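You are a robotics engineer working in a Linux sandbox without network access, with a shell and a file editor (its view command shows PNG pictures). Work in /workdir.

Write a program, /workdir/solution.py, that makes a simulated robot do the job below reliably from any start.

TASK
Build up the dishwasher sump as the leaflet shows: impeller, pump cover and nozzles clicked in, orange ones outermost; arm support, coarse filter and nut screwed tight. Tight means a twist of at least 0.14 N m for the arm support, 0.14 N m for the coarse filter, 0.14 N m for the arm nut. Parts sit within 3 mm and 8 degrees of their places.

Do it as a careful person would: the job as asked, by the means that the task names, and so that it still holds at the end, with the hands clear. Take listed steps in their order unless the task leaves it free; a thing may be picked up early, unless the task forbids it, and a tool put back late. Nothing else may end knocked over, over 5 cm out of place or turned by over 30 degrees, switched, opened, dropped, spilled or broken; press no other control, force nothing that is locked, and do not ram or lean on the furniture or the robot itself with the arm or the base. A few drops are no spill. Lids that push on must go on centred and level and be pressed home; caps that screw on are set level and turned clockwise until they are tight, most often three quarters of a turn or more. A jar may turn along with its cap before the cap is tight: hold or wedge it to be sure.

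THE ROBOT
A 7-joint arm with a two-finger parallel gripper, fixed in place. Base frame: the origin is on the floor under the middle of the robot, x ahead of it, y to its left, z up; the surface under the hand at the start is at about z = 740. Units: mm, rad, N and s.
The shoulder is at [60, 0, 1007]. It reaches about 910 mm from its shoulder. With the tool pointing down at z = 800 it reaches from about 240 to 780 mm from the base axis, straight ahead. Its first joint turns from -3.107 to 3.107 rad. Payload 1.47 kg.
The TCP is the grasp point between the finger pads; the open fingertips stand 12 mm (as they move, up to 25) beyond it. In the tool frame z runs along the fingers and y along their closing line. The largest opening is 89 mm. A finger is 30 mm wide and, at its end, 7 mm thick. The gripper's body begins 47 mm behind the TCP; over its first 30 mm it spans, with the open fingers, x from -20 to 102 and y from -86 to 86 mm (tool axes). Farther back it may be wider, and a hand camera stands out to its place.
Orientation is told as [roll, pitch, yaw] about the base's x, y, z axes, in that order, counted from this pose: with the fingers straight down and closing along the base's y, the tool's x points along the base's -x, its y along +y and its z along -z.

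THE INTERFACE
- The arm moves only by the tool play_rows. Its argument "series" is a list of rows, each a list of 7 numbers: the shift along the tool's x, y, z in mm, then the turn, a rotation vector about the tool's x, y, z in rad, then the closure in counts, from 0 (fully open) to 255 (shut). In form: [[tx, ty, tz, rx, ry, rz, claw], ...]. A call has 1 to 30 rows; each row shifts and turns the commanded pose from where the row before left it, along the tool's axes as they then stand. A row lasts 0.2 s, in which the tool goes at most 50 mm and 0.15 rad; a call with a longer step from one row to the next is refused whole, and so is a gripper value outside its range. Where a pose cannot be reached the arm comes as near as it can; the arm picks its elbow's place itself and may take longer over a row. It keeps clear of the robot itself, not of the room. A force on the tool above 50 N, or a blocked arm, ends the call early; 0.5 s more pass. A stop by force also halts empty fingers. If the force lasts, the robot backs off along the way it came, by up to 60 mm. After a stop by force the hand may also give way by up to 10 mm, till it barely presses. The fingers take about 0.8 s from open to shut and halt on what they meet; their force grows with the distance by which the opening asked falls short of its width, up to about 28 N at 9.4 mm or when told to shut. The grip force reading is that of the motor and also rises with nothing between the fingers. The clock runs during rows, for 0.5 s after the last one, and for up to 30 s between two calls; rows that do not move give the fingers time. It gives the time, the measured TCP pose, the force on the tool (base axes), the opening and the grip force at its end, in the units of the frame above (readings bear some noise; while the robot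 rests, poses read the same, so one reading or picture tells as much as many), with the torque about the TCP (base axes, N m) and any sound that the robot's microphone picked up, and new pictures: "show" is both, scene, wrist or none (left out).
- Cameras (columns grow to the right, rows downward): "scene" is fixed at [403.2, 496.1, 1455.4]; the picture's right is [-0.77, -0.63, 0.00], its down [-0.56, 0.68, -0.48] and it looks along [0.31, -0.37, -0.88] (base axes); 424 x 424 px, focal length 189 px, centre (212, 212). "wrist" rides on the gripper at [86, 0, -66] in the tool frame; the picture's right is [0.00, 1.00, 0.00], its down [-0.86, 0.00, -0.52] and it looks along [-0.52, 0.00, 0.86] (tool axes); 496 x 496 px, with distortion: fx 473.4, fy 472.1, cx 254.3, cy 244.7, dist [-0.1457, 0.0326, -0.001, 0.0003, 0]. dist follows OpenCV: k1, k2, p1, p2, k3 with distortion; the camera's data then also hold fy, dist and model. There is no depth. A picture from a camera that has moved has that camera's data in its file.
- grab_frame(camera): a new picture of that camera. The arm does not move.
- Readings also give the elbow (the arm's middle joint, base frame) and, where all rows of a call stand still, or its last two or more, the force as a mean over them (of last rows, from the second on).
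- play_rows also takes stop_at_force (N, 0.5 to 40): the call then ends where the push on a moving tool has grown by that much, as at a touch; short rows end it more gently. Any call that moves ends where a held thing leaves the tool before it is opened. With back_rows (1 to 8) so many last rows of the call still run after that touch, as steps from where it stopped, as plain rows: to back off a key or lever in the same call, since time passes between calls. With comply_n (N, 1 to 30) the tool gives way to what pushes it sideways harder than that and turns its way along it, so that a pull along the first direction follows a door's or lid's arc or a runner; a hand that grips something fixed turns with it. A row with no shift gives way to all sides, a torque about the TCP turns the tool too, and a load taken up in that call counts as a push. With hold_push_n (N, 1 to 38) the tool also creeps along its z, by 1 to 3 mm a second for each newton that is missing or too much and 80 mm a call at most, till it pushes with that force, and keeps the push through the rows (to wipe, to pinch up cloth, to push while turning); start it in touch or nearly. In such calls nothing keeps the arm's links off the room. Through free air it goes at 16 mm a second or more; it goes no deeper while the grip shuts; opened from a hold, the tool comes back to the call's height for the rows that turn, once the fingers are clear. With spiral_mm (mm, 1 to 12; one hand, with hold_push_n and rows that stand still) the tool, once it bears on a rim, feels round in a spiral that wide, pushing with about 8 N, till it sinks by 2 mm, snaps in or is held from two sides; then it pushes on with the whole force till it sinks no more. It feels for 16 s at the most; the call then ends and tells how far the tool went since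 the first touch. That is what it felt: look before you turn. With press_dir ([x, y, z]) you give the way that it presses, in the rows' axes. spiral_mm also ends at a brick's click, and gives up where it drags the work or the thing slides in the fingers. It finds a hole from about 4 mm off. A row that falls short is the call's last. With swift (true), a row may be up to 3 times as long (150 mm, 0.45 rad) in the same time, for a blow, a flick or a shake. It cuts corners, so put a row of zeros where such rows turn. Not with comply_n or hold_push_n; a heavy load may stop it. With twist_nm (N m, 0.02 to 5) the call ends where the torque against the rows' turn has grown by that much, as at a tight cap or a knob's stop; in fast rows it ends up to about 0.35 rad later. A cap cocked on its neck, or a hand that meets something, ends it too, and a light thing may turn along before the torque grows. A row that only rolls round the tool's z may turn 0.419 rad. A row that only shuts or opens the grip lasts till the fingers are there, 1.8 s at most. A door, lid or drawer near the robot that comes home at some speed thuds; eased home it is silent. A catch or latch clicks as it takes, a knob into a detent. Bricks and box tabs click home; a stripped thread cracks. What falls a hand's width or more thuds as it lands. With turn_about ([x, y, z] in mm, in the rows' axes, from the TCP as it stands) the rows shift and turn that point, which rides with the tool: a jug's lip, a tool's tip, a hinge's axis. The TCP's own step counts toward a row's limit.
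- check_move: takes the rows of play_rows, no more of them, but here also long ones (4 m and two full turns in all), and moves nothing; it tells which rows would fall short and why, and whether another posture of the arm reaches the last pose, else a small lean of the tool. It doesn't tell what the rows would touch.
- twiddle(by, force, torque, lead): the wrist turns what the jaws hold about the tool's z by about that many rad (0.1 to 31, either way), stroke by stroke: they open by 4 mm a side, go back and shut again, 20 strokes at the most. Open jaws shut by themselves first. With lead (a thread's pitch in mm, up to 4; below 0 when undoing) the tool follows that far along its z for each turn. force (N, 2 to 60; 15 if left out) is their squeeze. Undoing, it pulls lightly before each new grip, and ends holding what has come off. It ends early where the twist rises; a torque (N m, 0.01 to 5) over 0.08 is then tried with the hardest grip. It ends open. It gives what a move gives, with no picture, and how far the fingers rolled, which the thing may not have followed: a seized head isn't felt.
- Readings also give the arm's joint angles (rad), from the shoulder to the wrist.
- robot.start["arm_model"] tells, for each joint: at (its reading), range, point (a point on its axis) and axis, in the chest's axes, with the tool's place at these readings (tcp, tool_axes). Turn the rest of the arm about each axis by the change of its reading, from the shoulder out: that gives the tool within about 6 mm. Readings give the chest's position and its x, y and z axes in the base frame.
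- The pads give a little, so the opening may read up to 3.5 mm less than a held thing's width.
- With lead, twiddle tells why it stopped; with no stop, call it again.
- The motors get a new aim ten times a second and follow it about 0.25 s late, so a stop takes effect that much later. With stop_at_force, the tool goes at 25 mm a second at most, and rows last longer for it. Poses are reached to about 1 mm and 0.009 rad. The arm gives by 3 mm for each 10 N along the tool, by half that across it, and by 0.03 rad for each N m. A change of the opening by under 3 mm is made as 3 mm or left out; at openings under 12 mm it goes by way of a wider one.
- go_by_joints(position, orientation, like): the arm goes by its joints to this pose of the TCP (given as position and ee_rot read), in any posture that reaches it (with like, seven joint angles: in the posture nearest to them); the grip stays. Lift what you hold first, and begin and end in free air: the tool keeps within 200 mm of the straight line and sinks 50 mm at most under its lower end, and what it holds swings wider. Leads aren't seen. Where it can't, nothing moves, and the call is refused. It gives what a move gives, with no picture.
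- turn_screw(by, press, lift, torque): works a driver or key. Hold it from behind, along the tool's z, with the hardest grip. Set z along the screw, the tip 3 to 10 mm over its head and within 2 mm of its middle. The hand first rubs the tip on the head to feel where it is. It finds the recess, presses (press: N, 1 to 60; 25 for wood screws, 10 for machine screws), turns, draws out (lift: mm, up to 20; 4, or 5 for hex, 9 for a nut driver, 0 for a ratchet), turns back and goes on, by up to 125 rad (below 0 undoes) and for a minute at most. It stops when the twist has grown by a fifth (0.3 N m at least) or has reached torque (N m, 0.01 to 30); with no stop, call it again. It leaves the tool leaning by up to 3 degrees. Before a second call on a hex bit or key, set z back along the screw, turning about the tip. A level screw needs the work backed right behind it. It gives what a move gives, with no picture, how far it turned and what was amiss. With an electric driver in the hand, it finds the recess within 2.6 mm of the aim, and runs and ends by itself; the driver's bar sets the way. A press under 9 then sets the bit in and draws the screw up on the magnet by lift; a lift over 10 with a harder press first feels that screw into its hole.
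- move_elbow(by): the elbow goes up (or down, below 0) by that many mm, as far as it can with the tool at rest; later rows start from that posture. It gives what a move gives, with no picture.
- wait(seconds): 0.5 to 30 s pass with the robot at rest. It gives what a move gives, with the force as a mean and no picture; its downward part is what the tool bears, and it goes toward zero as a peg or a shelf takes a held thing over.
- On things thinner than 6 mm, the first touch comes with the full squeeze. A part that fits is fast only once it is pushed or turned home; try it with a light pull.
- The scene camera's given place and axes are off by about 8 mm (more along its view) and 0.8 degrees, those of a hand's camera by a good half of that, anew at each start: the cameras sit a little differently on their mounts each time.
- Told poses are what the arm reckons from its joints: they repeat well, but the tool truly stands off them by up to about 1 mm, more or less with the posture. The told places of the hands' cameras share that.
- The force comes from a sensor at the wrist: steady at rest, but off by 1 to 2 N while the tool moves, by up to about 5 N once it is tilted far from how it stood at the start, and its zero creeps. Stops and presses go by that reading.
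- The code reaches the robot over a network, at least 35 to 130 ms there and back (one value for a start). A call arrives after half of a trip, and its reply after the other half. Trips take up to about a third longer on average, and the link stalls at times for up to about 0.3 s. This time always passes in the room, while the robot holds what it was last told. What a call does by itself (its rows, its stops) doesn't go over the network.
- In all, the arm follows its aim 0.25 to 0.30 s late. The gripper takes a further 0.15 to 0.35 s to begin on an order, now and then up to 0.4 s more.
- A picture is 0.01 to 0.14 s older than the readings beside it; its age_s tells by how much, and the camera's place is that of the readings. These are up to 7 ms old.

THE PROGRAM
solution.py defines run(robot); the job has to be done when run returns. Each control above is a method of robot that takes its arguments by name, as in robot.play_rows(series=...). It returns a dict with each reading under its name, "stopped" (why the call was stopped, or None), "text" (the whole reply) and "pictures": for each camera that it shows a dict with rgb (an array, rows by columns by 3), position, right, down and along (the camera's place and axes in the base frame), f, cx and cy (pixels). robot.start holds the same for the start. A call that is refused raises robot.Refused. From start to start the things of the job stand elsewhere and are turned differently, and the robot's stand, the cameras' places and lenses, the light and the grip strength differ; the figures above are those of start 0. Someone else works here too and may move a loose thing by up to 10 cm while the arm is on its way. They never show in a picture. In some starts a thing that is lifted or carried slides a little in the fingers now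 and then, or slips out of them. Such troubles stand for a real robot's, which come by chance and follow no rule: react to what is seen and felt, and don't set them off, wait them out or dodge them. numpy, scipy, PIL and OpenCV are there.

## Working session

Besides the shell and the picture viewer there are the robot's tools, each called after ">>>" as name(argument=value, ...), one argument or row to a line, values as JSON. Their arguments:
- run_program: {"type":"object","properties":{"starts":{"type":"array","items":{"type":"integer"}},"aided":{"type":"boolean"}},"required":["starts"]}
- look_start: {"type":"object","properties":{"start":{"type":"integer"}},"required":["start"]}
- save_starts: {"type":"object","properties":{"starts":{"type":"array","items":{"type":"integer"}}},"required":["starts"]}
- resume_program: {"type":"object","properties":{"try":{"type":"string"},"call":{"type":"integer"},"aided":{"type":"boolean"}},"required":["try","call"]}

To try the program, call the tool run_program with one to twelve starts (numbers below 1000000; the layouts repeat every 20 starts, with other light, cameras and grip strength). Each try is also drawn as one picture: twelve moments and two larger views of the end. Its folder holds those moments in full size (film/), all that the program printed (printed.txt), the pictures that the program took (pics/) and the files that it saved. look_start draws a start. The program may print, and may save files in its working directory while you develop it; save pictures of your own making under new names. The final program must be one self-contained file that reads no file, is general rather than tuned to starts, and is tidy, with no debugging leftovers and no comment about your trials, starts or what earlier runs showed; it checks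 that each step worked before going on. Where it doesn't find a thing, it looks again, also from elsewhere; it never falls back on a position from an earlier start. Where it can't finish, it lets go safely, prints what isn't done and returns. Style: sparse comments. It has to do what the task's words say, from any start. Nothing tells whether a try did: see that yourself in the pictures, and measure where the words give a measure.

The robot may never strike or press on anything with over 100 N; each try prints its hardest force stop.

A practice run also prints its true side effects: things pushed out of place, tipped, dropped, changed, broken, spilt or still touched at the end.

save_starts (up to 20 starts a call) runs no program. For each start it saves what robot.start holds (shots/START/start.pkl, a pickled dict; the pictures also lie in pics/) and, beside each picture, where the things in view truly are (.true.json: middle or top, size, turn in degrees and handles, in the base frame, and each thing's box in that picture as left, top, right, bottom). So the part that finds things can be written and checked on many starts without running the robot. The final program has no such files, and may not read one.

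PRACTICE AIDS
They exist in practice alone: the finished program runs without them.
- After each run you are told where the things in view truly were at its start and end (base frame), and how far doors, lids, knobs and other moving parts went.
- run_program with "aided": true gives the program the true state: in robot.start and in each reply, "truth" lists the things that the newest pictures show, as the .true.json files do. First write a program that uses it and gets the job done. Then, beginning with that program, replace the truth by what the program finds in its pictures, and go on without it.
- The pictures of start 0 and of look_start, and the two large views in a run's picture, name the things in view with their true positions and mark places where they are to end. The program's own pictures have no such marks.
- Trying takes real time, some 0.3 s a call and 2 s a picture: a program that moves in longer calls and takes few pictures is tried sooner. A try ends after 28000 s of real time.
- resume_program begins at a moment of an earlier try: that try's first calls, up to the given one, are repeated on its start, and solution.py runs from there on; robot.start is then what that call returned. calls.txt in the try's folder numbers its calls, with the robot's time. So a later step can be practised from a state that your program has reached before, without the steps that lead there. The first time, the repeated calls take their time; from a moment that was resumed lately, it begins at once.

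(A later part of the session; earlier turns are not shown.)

View /workdir/tmp/a.png

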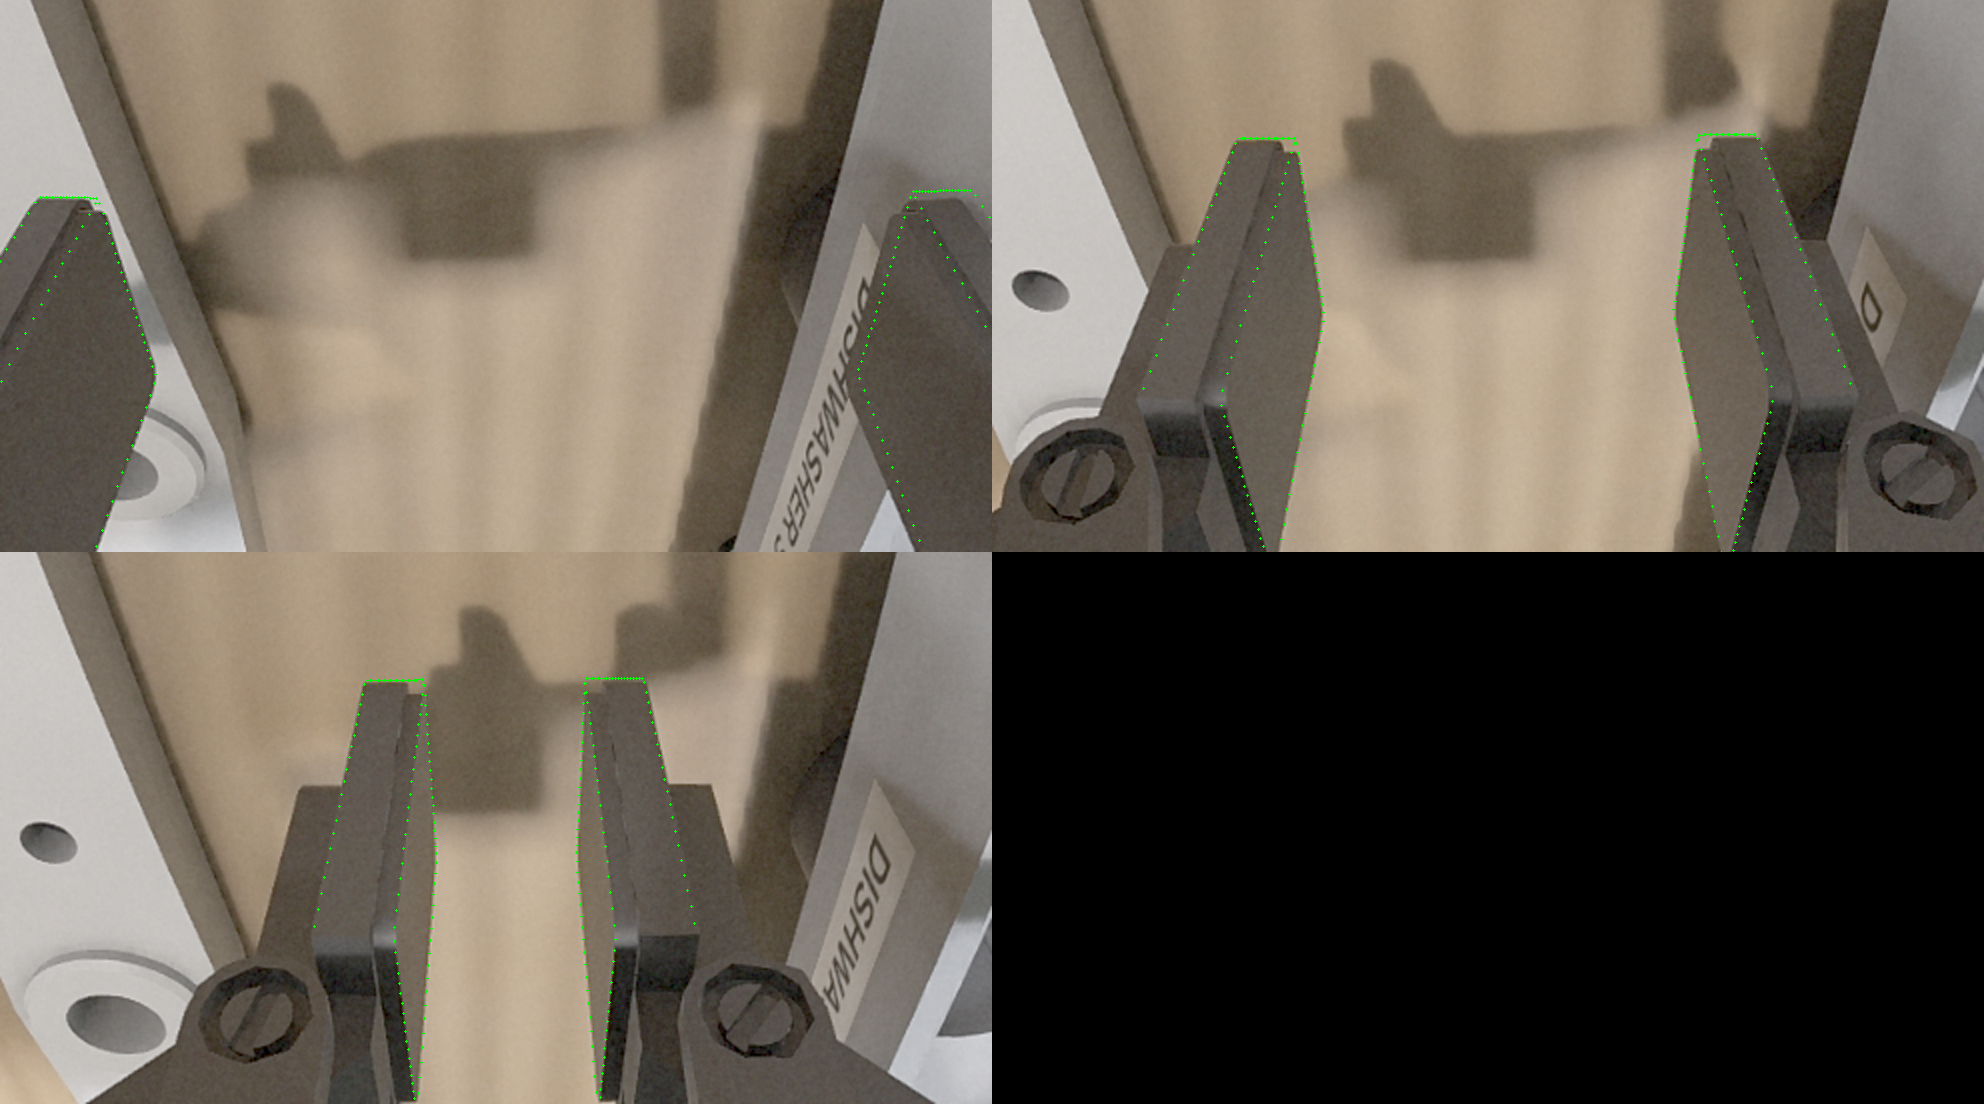

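```bash
cd /workdir; ls -la . dev runs tmp | head -100
```

```text
.:
total 48
drwxr-xr-x  8 agent agent 4096 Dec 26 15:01 .
drwxr-xr-x 22 root  root  4096 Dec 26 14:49 ..
drwxr-xr-x  2 agent agent 4096 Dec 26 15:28 dev
drwxr-xr-x  2 agent agent 4096 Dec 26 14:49 pics
drwxr-xr-x 12 agent agent 4096 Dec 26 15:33 runs
drwxr-xr-x 22 agent agent 4096 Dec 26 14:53 shots
-rw-r--r--  1 agent agent 8287 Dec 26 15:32 solution.py
drwxr-xr-x  3 agent agent 4096 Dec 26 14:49 start0
drwxr-xr-x  2 agent agent 4096 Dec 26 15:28 tmp

dev:
total 56
drwxr-xr-x 2 agent agent 4096 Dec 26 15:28 .
drwxr-xr-x 8 agent agent 4096 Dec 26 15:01 ..
-rw-r--r-- 1 agent agent 2004 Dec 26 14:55 lib0.py
-rw-r--r-- 1 agent agent 4365 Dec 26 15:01 lib1.py
-rw-r--r-- 1 agent agent 2398 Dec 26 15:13 lib2.py
-rw-r--r-- 1 agent agent 3170 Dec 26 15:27 m_parts.py
-rw-r--r-- 1 agent agent 2506 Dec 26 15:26 m_sump.py
-rw-r--r-- 1 agent agent  895 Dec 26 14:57 mont.py
-rw-r--r-- 1 agent agent  891 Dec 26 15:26 t1.py
-rw-r--r-- 1 agent agent 3934 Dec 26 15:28 t2.py
-rw-r--r-- 1 agent agent 8036 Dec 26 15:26 vis.py
-rw-r--r-- 1 agent agent  363 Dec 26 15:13 vw.py

runs:
total 48
drwxr-xr-x 12 agent agent 4096 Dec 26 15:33 .
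drwxr-xr-x  8 agent agent 4096 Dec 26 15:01 ..
drwxr-xr-x  3 agent agent 4096 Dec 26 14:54 002_start1
drwxr-xr-x  4 agent agent 4096 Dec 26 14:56 003_start9
drwxr-xr-x  4 agent agent 4096 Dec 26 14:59 004_start8
drwxr-xr-x  4 agent agent 4096 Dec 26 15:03 005_start0
drwxr-xr-x  4 agent agent 4096 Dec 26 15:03 005_start1
drwxr-xr-x  4 agent agent 4096 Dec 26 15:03 005_start2
drwxr-xr-x  4 agent agent 4096 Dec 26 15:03 005_start3
drwxr-xr-x  4 agent agent 4096 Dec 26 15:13 006_start1
drwxr-xr-x  4 agent agent 4096 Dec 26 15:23 007_start1
drwxr-xr-x  4 agent agent 4096 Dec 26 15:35 008_start1

tmp:
total 24392
drwxr-xr-x 2 agent agent    4096 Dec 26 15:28 .
drwxr-xr-x 8 agent agent    4096 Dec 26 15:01 ..
-rw-r--r-- 1 agent agent 1901874 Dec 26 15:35 a.png
-rw-r--r-- 1 agent agent 1438770 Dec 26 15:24 b.png
-rw-r--r-- 1 agent agent  324407 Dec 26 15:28 f_arm.png
-rw-r--r-- 1 agent agent  831715 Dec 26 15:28 f_coarse-30.png
-rw-r--r-- 1 agent agent  833875 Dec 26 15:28 f_coarse0.png
-rw-r--r-- 1 agent agent  834544 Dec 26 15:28 f_coarse30.png
-rw-r--r-- 1 agent agent  338657 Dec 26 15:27 f_cover.png
-rw-r--r-- 1 agent agent  320819 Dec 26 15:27 f_disc.png
-rw-r--r-- 1 agent agent  408609 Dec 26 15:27 f_fine.png
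-rw-r--r-- 1 agent agent  334840 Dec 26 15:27 f_imp.png
-rw-r--r-- 1 agent agent  294923 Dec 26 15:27 f_nozzle.png
-rw-r--r-- 1 agent agent  325940 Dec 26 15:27 f_nut.png
-rw-r--r-- 1 agent agent  331901 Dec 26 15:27 f_ring.png
-rw-r--r-- 1 agent agent 1060710 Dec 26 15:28 f_screen.png
-rw-r--r-- 1 agent agent  689451 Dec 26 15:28 f_support.png
-rw-r--r-- 1 agent agent  274663 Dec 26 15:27 f_valve.png
-rw-r--r-- 1 agent agent  329581 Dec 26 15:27 f_washer.png
-rw-r--r-- 1 agent agent   36087 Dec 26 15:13 l.txt
-rw-r--r-- 1 agent agent 3430775 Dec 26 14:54 m_scene0.png
-rw-r--r-- 1 agent agent 3466469 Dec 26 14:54 m_scene1.png
-rw-r--r-- 1 agent agent 3540902 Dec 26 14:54 m_wrist0.png
-rw-r--r-- 1 agent agent 3560698 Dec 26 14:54 m_wrist1.png
-rw-r--r-- 1 agent agent     798 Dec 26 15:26 sump0.pkl
-rw-r--r-- 1 agent agent    1102 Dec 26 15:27 sump1.pkl
```

```bash
cd /workdir; cat dev/lib1.py dev/lib2.py
```

```text
import numpy as np, cv2, pickle, json, time
from scipy.spatial.transform import Rotation as Rot
DOWN = np.diag([-1.0, 1.0, -1.0])
UP = np.array([0, 0, 1.0])
def rv(v): return Rot.from_rotvec(v).as_matrix()
def rz(a): return rv([0, 0, a])
def wrap(a): return (a + np.pi) % (2 * np.pi) - np.pi
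def flat(a): return np.array([np.cos(a), np.sin(a), 0.0])
def log(R): return Rot.from_matrix(R).as_rotvec()
def hand(heading, lean=0.0, toward=0.0):
    return rv(-lean * flat(toward + np.pi / 2)) @ rz(heading - np.pi) @ DOWN
def split(R):
    ax = np.cross(-UP, R[:, 2]); s = np.linalg.norm(ax)
    w = ax / s * np.arctan2(s, -R[2, 2]) if s > 1e-9 else np.zeros(3)
    x = rv(-w) @ R[:, 0]
    return np.arctan2(x[1], x[0]), w
CAM_P = np.array([86., 0, -66])
CAM_R = np.array([[0, 1, 0], [-0.855, 0, -0.5186], [-0.5186, 0, 0.855]]).T
class Arm:
    def __init__(s, robot):
        s.r = robot; s.claw = 0; s.take(robot.start); s.n = 0; s.sync()
        s.base = np.array(robot.start['chest position']) + robot.start['arm_model']['point'][0]
        s.truth = {}
    def take(s, o):
        s.o = o; s.mp = np.array(o['position'], float); s.mR = Rot.from_euler('xyz', o['ee_rot']).as_matrix() @ DOWN; s.q = np.array(o['joint angles']); return o
    def sync(s): s.p, s.R = s.mp.copy(), s.mR.copy()
    def polar(s, p): d = p - s.base; return np.hypot(d[0], d[1]), np.arctan2(d[1], d[0])
    def at(s, r, b, z): return np.array([s.base[0] + r * np.cos(b), s.base[1] + r * np.sin(b), z])
    def path(s, p, R, step=50, turn=0.15):
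        (r0, b0), (r1, b1) = s.polar(s.p), s.polar(p)
        (h0, w0), (h1, w1) = split(s.R), split(R)
        k = s.q[0] + s.q[2] * np.cos(s.q[1]) - s.q[6] - b0
        a0 = k + wrap(h0 - b0 - k); a1 = wrap(h1 - b1)
        def pose(t):
            b = b0 + (b1 - b0) * t
            x = s.at(r0 + (r1 - r0) * t, b, s.p[2] + (p[2] - s.p[2]) * t) if abs(b1 - b0) > 0.4 else s.p + (p - s.p) * t
            return x, rv(w0 + (w1 - w0) * t) @ hand(b + a0 + (a1 - a0) * t)
        n = 1
        while True:
            P = [pose(i / n) for i in range(n + 1)]
            rows = [[*map(float, A.T @ (y - x)), *map(float, log(A.T @ B)), int(s.claw)] for (x, A), (y, B) in zip(P, P[1:])]
            a = np.array(rows); m = max(np.linalg.norm(a[:, :3], axis=1).max() / step, np.linalg.norm(a[:, 3:6], axis=1).max() / turn, abs(a1 - a0 + b1 - b0) / n / turn)
            if m < 0.999: return rows
            n = max(n + 1, int(n * m))
    def play(s, rows, **k):
        for i in range(0, len(rows), 30):
            o = s.take(s.r.play_rows(series=rows[i:i + 30], **k))
            for r in rows[i:i + 30]:
                s.p = s.p + s.R @ r[:3]; s.R = s.R @ rv(r[3:6])
            if o['stopped']: print('STOP', o['stopped']); s.sync(); break
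        if np.linalg.norm(s.p - s.mp) > 4 or np.linalg.norm(log(s.R.T @ s.mR)) > 0.03: print('SHORT', np.round(s.mp - s.p, 1), o['text'][:300]); s.sync()
        return o
    def still(s, n=2): return [[0, 0, 0, 0, 0, 0, int(s.claw)]] * n
    def go(s, p, R=None, step=50, turn=0.15, **k):
        R = s.R if R is None else R; p = np.array(p, float)
        o = s.play(s.path(p, R, step, turn) + s.still(), **k)
        print('go', np.round(p, 1), 'err', np.round(s.mp - p, 1), np.round(log(s.mR.T @ R), 3), 'F', o['force'], 't', o['t'], 'q', o['joint angles'])
        return o
    def grip(s, c):
        s.claw = c; o = s.play([[0, 0, 0, 0, 0, 0, int(c)]]); print('grip', c, o['width'], o['grasp_force']); return o
    def look(s, target, R, dist, name=None):
        along = R @ CAM_R[:, 2]; cam = np.asarray(target, float) - along * dist
        s.go(cam - R @ CAM_P, R)
        return s.snap(name)
    def snap(s, name=None):
        o = s.r.grab_frame(camera='wrist'); s.n += 1
        pic = o['pictures']['wrist']
        for t in o.get('truth') or []: s.truth[(t['name'], tuple(t['centre']))] = t
        pickle.dump(dict(pic=pic, p=s.mp, R=s.mR, q=s.q, width=s.o['width'], truth=o.get('truth')), open('%s.pkl' % (name or 'v%03d' % s.n), 'wb'))
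        return o
    def survey(s):
        s.go(s.p + [0, 0, max(0, 1120 - s.p[2])])
        for r, bs in ((370, (-55, -15, 25, 65, 100)), (690, (100, 74, 48, 22, -4, -30, -56))):
            for b in np.radians(bs):
                s.look(s.at(r, b, 740), hand(b, 0.545, b), 490)
        json.dump(list(s.truth.values()), open('truth.json', 'w'))
class Chain:
    def __init__(s, start):
        m = start['arm_model']
        A, c = np.array(start['chest axes'], float).T, np.array(start['chest position'], float)
        s.at, s.lim = np.array(m['at']), np.array(m['range'])
        s.pt = np.array(m['point']) @ A.T + c
        s.ax = np.array(m['axis']) @ A.T; s.ax /= np.linalg.norm(s.ax, axis=1)[:, None]
        s.p0 = A @ m['tcp'] + c
        s.R0 = Rot.from_matrix(A @ np.array(m['tool_axes']).T).as_matrix()
    def fk(s, q):
        turns = Rot.from_rotvec(s.ax * (q - s.at)[:, None]).as_matrix()
        R, t, ax, pt = np.eye(3), np.zeros(3), [], []
        for i in range(7):
            ax.append(R @ s.ax[i]); pt.append(R @ s.pt[i] + t)
            R = R @ turns[i]; t = pt[-1] - R @ s.pt[i]
        return R @ s.p0 + t, R @ s.R0, np.array(ax), np.array(pt)
    def ik(s, p, R):
        w = p - R[:, 2] * 247 - s.pt[0]
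        b = np.arctan2(w[1], w[0])
        far = np.clip((np.hypot(w[0], w[1]) - 250) / 450, 0, 1)
        q = np.array([b, -0.6 + 1.3 * far, 0, 2.6 - 1.5 * far, 0, 1.1, -wrap(split(R)[0] - b)])
        for it in range(60):
            x, A, ax, pt = s.fk(q)
            e = np.r_[(p - x) / 300, log(R @ A.T)]
            J = np.r_[np.cross(ax, x - pt).T / 300, ax.T]
            Ji = J.T @ np.linalg.inv(J @ J.T + 1e-3 * np.eye(6))
            pull = np.array([0, 0, -q[2], 0, -0.15 * q[4], 0, 0]) * (it < 40)
            dq = Ji @ e + 0.5 * (pull - Ji @ (J @ pull))
            q = q + dq * min(1, 0.4 / (np.abs(dq).max() + 1e-9))
            q[6] = wrap(q[6]); q[:6] = np.clip(q[:6], s.lim[:6, 0] + 0.05, s.lim[:6, 1] - 0.05)
            if np.abs(dq).max() < 1e-3: break
        return q, np.linalg.norm(e) * 300
def jump(s, p, R):
    p = np.array(p, float)
    q, e = s.chain.ik(p, R)
    try:
        o = s.take(s.r.go_by_joints(position=p.tolist(), orientation=Rot.from_matrix(R @ DOWN).as_euler('xyz').tolist(), like=q.tolist()))
    except s.r.Refused as x:
        print('REFUSED', x, np.round(p), np.round(q, 2), e); return False
    e1 = s.mp - p; t1 = o['t']
    s.p, s.R = p, R
    o = s.play(s.still(1))
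    print('jump', np.round(p), 'ike %.1f' % e, np.round(e1, 1), np.round(s.mp - p, 1), np.round(log(s.mR.T @ R), 3), 't', t1, 'q', np.round(q, 2), np.round(s.q - q, 2))
    return True
Arm.jump = jump
LOG = open('log.txt', 'w')
_print = print
def print(*a): _print(*a, file=LOG, flush=True)
```

```bash
cd /workdir; cat dev/vis.py dev/m_sump.py dev/mont.py
```

```text
import numpy as np, cv2, pickle
from scipy.spatial.transform import Rotation as Rot
def rv(v): return Rot.from_rotvec(v).as_matrix()
def rz(a): return rv([0, 0, a])
CAM_P = np.array([86.46, 0, -65.7])
CAM_R = np.array([[0, 1, 0], [-0.856, 0, -0.517], [-0.517, 0, 0.856]]).T
class View:
    def __init__(s, d, src='cam'):
        pic = d['pic']; s.d = d
        s.rgb = pic['rgb']
        s.K = np.array([pic['f'], pic['fy'], pic['cx'], pic['cy']]); s.dist = np.array(pic['dist'], float)
        s.R = Rot.from_matrix(np.array([pic['right'], pic['down'], pic['along']]).T).as_matrix(); s.p = np.array(pic['position'], float)
        if src == 'tcp': s.R = Rot.from_matrix(d['R'] @ CAM_R).as_matrix(); s.p = d['p'] + d['R'] @ CAM_P
        a = np.sqrt(cv2.GaussianBlur(s.rgb.astype(np.float32), (0, 0), 0.6) + 4)
        L = a.mean(2)
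        s.img = np.dstack([L, 1.5 * (a[..., 0] - a[..., 2]), 1.5 * (a[..., 1] - L)]).astype(np.float32)
        s.mask = np.ones(L.shape, np.uint8)
        cv2.fillPoly(s.mask, [np.array([[0, 300], [70, 310], [100, 410], [70, 496], [0, 496]]), np.array([[496, 300], [435, 310], [410, 410], [430, 496], [496, 496]])], 0)
    def pose(s, m): return s.p + s.R @ m[:3], s.R @ rv(m[3:6] / 200)
    def project(s, P, m):
        p, R = s.pose(m)
        c = (P - p) @ R
        x, y = c[..., 0] / c[..., 2], c[..., 1] / c[..., 2]
        r2 = np.minimum(x * x + y * y, 1.0); k1, k2, p1, p2, _ = s.dist
        K = s.K
        if len(m) > 6: K = K + np.array([m[6], m[6], m[7], m[8]]); k1 = k1 + m[9] / 100
        g = 1 + k1 * r2 + k2 * r2 * r2
        return np.stack([K[0] * (x * g + 2 * p1 * x * y + p2 * (r2 + 2 * x * x)) + K[2], K[1] * (y * g + p1 * (r2 + 2 * y * y) + 2 * p2 * x * y) + K[3]], -1)
    def hit(s, uv, z, m):
        p, R = s.pose(m)
        n = cv2.undistortPoints(np.array(uv, float).reshape(-1, 1, 2), np.array([[s.K[0], 0, s.K[2]], [0, s.K[1], s.K[3]], [0, 0, 1]]), s.dist)[:, 0]
        d = np.c_[n, np.ones(len(n))] @ R.T
        return p + d * ((z - p[2]) / d[:, 2])[:, None]
    def edges(s, uv, n, reach, sigma):
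        t = np.arange(-reach - 1, reach + 1.01, 0.5)
        g = uv[:, None] + n[:, None] * t[None, :, None]
        side = n[:, None, ::-1] * [1, -1]
        prof = sum(cv2.remap(s.img, (g + side * k).astype(np.float32), None, cv2.INTER_LINEAR, borderMode=cv2.BORDER_REPLICATE) for k in (-1, 0, 1)) / 3
        e = np.linalg.norm(prof[:, 2:] - prof[:, :-2], axis=2); t = t[1:-1]
        a, b, c = e[:, :-2], e[:, 1:-1], e[:, 2:]
        pos = t[1:-1] + 0.25 * (a - c) / np.minimum(a - 2 * b + c, -1e-6)
        w = np.where((b >= a) & (b > c), np.sqrt(b) * np.exp(-0.5 * (t[1:-1] / sigma) ** 2), 0)
        i = np.arange(len(uv)); j = w.argmax(1)
        return np.where(w[i, j] > 0, pos[i, j], 0), np.where(w[i, j] > 0, b[i, j], 0)
def circle(x, y, z, r, n=None):
    n = n or 48
    a = np.arange(n) * 2 * np.pi / n; c, s = np.cos(a), np.sin(a)
    return np.c_[x + r * c, y + r * s, z + 0 * a, -s, c, 0 * a]
def line(a, b, n):
    a, b = np.array(a, float), np.array(b, float); t = (np.arange(n) + .5)[:, None] / n
    return np.c_[a + (b - a) * t, np.tile((b - a) / np.linalg.norm(b - a), (n, 1))]
def rect(L, W, z, rc, n=24, x0=0, y0=0):
    out = [line((-L / 2 + rc, s * W / 2, z), (L / 2 - rc, s * W / 2, z), n) for s in (-1, 1)] + [line((s * L / 2, -W / 2 + rc, z), (s * L / 2, W / 2 - rc, z), n * 2 // 3) for s in (-1, 1)]
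    c = circle(0, 0, z, rc, 24)[1::2]; c[:, :2] += np.sign(c[:, :2]) * [L / 2 - rc, W / 2 - rc]
    E = np.vstack(out + [c]); E[:, :2] += [x0, y0]; return E
def drum(eye, r, z0, z1, n=10, x=0, y=0):
    d = np.hypot(eye[0] - x, eye[1] - y); b = np.arctan2(eye[1] - y, eye[0] - x); o = np.arccos(min(1, r / d))
    return np.vstack([line((x + r * np.cos(b + s * o), y + r * np.sin(b + s * o), z0), (x + r * np.cos(b + s * o), y + r * np.sin(b + s * o), z1), n) for s in (-1, 1)])
def rbox(P, L, W, rc):
    d = np.abs(P[..., :2]) - [L / 2 - rc, W / 2 - rc]
    return np.hypot(*np.moveaxis(np.maximum(d, 0), -1, 0)) + np.minimum(d.max(-1), 0) - rc
STEPS = np.cumsum(np.linspace(0.8, 5, 60))
def visible(E, eye, solid):
    d = eye - E[:, :3]; d /= np.linalg.norm(d, axis=1)[:, None]
    return ~solid(E[:, None, :3] + d[:, None] * STEPS[None, :, None]).any(1)
def measure(views, model, G, free, m, freem=False, sched=(8, 5, 3, 2, 1.5, 1.2, 1.0, 1.0), show=None, perview=0, verbose=True):
    """model(G, eye_local) -> (edges dict, solid); G holds pose keys x y z yaw tilt"""
    G = dict(G); m = np.array(m, float); nm = len(m) if freem else 0
    dv = np.zeros((len(views), 6))
    def frame(G): return np.array([G['x'], G['y'], G['z']]), rz(np.radians(G['yaw'])) @ rv([0, np.radians(G.get('tilt', 0)), 0]) @ rz(np.radians(G.get('roll', 0)))
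    def mv(m, i): mm = m.copy(); mm[:6] += dv[i]; return mm
    def pts(G, v, m):
        p, R = frame(G); eye = (v.pose(m)[0] - p) @ R
        E, solid = model(G, eye); return E, solid, eye, p, R
    def proj(G, v, m):
        E, _, _, p, R = pts(G, v, m); return v.project(np.vstack(list(E.values()))[:, :3] @ R.T + p, m)
    for sg in sched:
        nx = len(free) + nm; N = nx + (6 * len(views) if perview else 0)
        H = np.eye(N) * 1e-2; g = np.zeros(N); stats = {}; ims = []
        for i, v in enumerate(views):
            mi = mv(m, i)
            Ed, solid, eye, p, R = pts(G, v, mi); E = np.vstack(list(Ed.values())); lab = np.concatenate([[k] * len(e) for k, e in Ed.items()])
            W = E[:, :3] @ R.T + p; uv = v.project(W, mi); t = v.project(W + 0.3 * E[:, 3:] @ R.T, mi) - uv
            n = t[:, ::-1] * [1, -1] / np.linalg.norm(t, axis=1)[:, None]
            ok = visible(E, eye, solid) & (uv > 6).all(1) & (uv < 490).all(1) & (((W - v.p) @ v.R)[:, 2] > 30)
            ok[ok] &= v.mask[uv[ok, 1].astype(int), uv[ok, 0].astype(int)] > 0
            if not ok.any(): continue
            d, st = v.edges(uv[ok], n[ok], int(2 * sg + 1), sg)
            w = np.minimum(st / 0.3, 1) ** 2 / (1 + (d / (0.5 * sg)) ** 2)
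            J = np.zeros((ok.sum(), N))
            for j, k in enumerate(free): J[:, j] = ((proj({**G, k: G[k] + 0.05}, v, mi) - uv) * n)[ok].sum(1) / 0.05
            Jm = np.stack([((v.project(W, mi + np.eye(len(m))[j] * 0.05) - uv) * n)[ok].sum(1) / 0.05 for j in range(len(m))], 1)
            if freem: J[:, len(free):nx] = Jm
            if perview:
                J[:, nx + 6 * i:nx + 6 * i + 6] = Jm[:, :6]
                sl = slice(nx + 6 * i, nx + 6 * i + 6); H[sl, sl] += np.eye(6) * perview; g[sl] -= perview * dv[i]
            H += J.T @ (J * w[:, None]); g += J.T @ (w * d)
            for k in set(lab[ok]): q = lab[ok] == k; stats.setdefault(k, []).append(np.c_[d[q], st[q]])
            if show and sg == sched[-1]:
                im = cv2.resize((255 * (v.rgb[..., ::-1] / 255.) ** .7).astype(np.uint8), None, fx=3, fy=3, interpolation=cv2.INTER_CUBIC)
                for u, dd, ss in zip(uv[ok], d, st): cv2.circle(im, tuple(np.round((u + .5) * 3 - .5).astype(int)), 1, (0, 255, 0) if abs(dd) < .7 and ss > .12 else (0, 0, 255), -1)
                lo, hi = np.maximum(uv[ok].min(0) - 12, 0) * 3, (uv[ok].max(0) + 12) * 3
                c = im[int(lo[1]):int(hi[1]), int(lo[0]):int(hi[0])]; f = show[1] / max(c.shape[:2]); ims.append(cv2.resize(c, None, fx=f, fy=f, interpolation=cv2.INTER_AREA))
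        x = np.linalg.solve(H, g)
        for j, k in enumerate(free): G[k] += x[j]
        if freem: m += x[len(free):nx]
        if perview: dv += x[nx:].reshape(-1, 6)
    if verbose:
        print(' '.join('%s=%.2f' % (k, G[k]) for k in free), '| m', np.round(m, 2))
        print('   ', ' '.join('%s:%.2f/%.2f' % (k, np.median(np.abs(np.vstack(a)[:, 0])), np.median(np.vstack(a)[:, 1])) for k, a in stats.items()))
    if show:
        from mont import mont
        mont([ims[i] for i in show[3] if i < len(ims)] if len(show) > 3 else ims, show[0], show[2])
    return G, m, dv
def loadviews(pats, src='cam'):
    import glob
    return [View(pickle.load(open(f, 'rb')), src) for p in pats for f in sorted(glob.glob(p))]
from vis import *
np.set_printoptions(suppress=True, linewidth=200)
def sump(G, eye):
    g = type('G', (), G)
    E = dict(rim=rect(g.L, g.W, g.H, g.rc), rimi=rect(g.L - 2 * g.t, g.W - 2 * g.t, g.H, g.rc - g.t), ledge=rect(g.L - 2 * g.t2, g.W - 2 * g.t2, g.zl, g.rl), floor=rect(g.L - 2 * g.t2, g.W - 2 * g.t2, g.zf, g.rl),
             well=circle(g.wx, 0, g.zf, g.wr), wellb=circle(g.wx, 0, g.wz, g.wr), pump=circle(g.px, g.py, g.zf, g.pr), valve=circle(g.vx, g.vy, g.zf, g.vr, 24),
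             necko=circle(g.nx, 0, g.nz, g.no), necki=circle(g.nx, 0, g.nz, g.ni))
    if 'bz' in G:
        E.update(boss=circle(g.wx, 0, g.bz, g.br), boss2=circle(g.wx, 0, g.bz2, g.br2), pin=circle(g.nx, 0, g.pinz, g.pinr, 12), shaft=circle(g.px, g.py, g.sz, g.sr, 12),
                 pumpb=circle(g.px, g.py, g.pz, g.pr), neckb=circle(g.nx, 0, g.nb, g.ni), valveb=circle(g.vx, g.vy, g.vz, g.vr, 24))
    def solid(P):
        d = rbox(P, g.L, g.W, g.rc); h = np.where(d > -.3, 0, np.where(d > -g.t + .3, g.H, np.where(d > -g.t2 + .3, g.zl, g.zf)))
        R = lambda x, y: np.hypot(P[..., 0] - x, P[..., 1] - y)
        h = np.where(R(g.wx, 0) < g.wr + .3, g.wz, h); h = np.where(R(g.px, g.py) < g.pr + .3, G.get('pz', 30), h); h = np.where(R(g.vx, g.vy) < g.vr + .3, G.get('vz', 30), h)
        h = np.where(R(g.nx, 0) < g.no - .3, g.nz, h); h = np.where(R(g.nx, 0) < g.ni + .3, G.get('nb', 40), h)
        if 'bz' in G: h = np.where(R(g.wx, 0) < g.br2 - .3, g.bz2, h); h = np.where(R(g.wx, 0) < g.br - .3, g.bz, h)
        return P[..., 2] < h - .3
    return E, solid
if __name__ == '__main__':
    V = loadviews(['/workdir/runs/006_start1/%s_?.pkl' % n for n in ('sump', 'wellA', 'wellB', 'pump', 'vhole')])
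    v = V[0]; m = np.zeros(6)
    for nme, uv in dict(well=[(85,228),(209,228)], neck=[(296,248),(412,248)], pump=[(209,314),(282,314)], valve=[(246,158),(277,158)]).items():
        P = (v.hit(uv, 783, m) - [517, 29, 740]) @ rz(np.radians(-93)); print(nme, P.mean(0), np.linalg.norm(P[0] - P[1]))
    G = dict(x=517, y=29, z=740, yaw=-93, L=280, W=180, H=73, rc=26, t=4.5, t2=12, zl=66, rl=16, zf=42, wx=-62, wr=38, wz=8, px=0, py=-48, pr=23.5, vx=0, vy=48, vr=10, nx=65, nz=54, no=36.5, ni=33.5)
    G, m, _ = measure(V, sump, G, ['x', 'y', 'yaw'], m, True, (14, 10, 8, 6, 4))
    G, m, _ = measure(V, sump, G, [k for k in G if k not in ('z', 'H')], m, True, (8, 6, 6, 4, 4, 3, 2, 1.5), show=('/workdir/tmp/a.png', 750, 2, (0, 3, 8, 16)))
    pickle.dump((G, m), open('/workdir/tmp/sump0.pkl', 'wb'))
import sys, cv2, numpy as np, glob
def mont(files, out, cols=4, rot=False, scale=1.0, label=True):
    ims=[]
    for f in files:
        im=cv2.imread(f) if isinstance(f,str) else f
        if rot: im=cv2.rotate(im,cv2.ROTATE_180)
        if scale!=1: im=cv2.resize(im,None,fx=scale,fy=scale,interpolation=cv2.INTER_CUBIC if scale>1 else cv2.INTER_AREA)
        if label and isinstance(f,str): cv2.putText(im,f.split('/')[-1][:-4],(3,14),0,0.45,(0,255,255),1)
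        ims.append(im)
    h=max(i.shape[0] for i in ims); w=max(i.shape[1] for i in ims)
    ims=[cv2.copyMakeBorder(i,0,h-i.shape[0],0,w-i.shape[1],0) for i in ims]
    cols=min(cols,len(ims))
    while len(ims)%cols: ims.append(ims[0]*0)
    cv2.imwrite(out,np.vstack([np.hstack(ims[i:i+cols]) for i in range(0,len(ims),cols)]))
if __name__=='__main__':
    mont(sys.argv[4:],sys.argv[1],int(sys.argv[2]),scale=float(sys.argv[3]))
```

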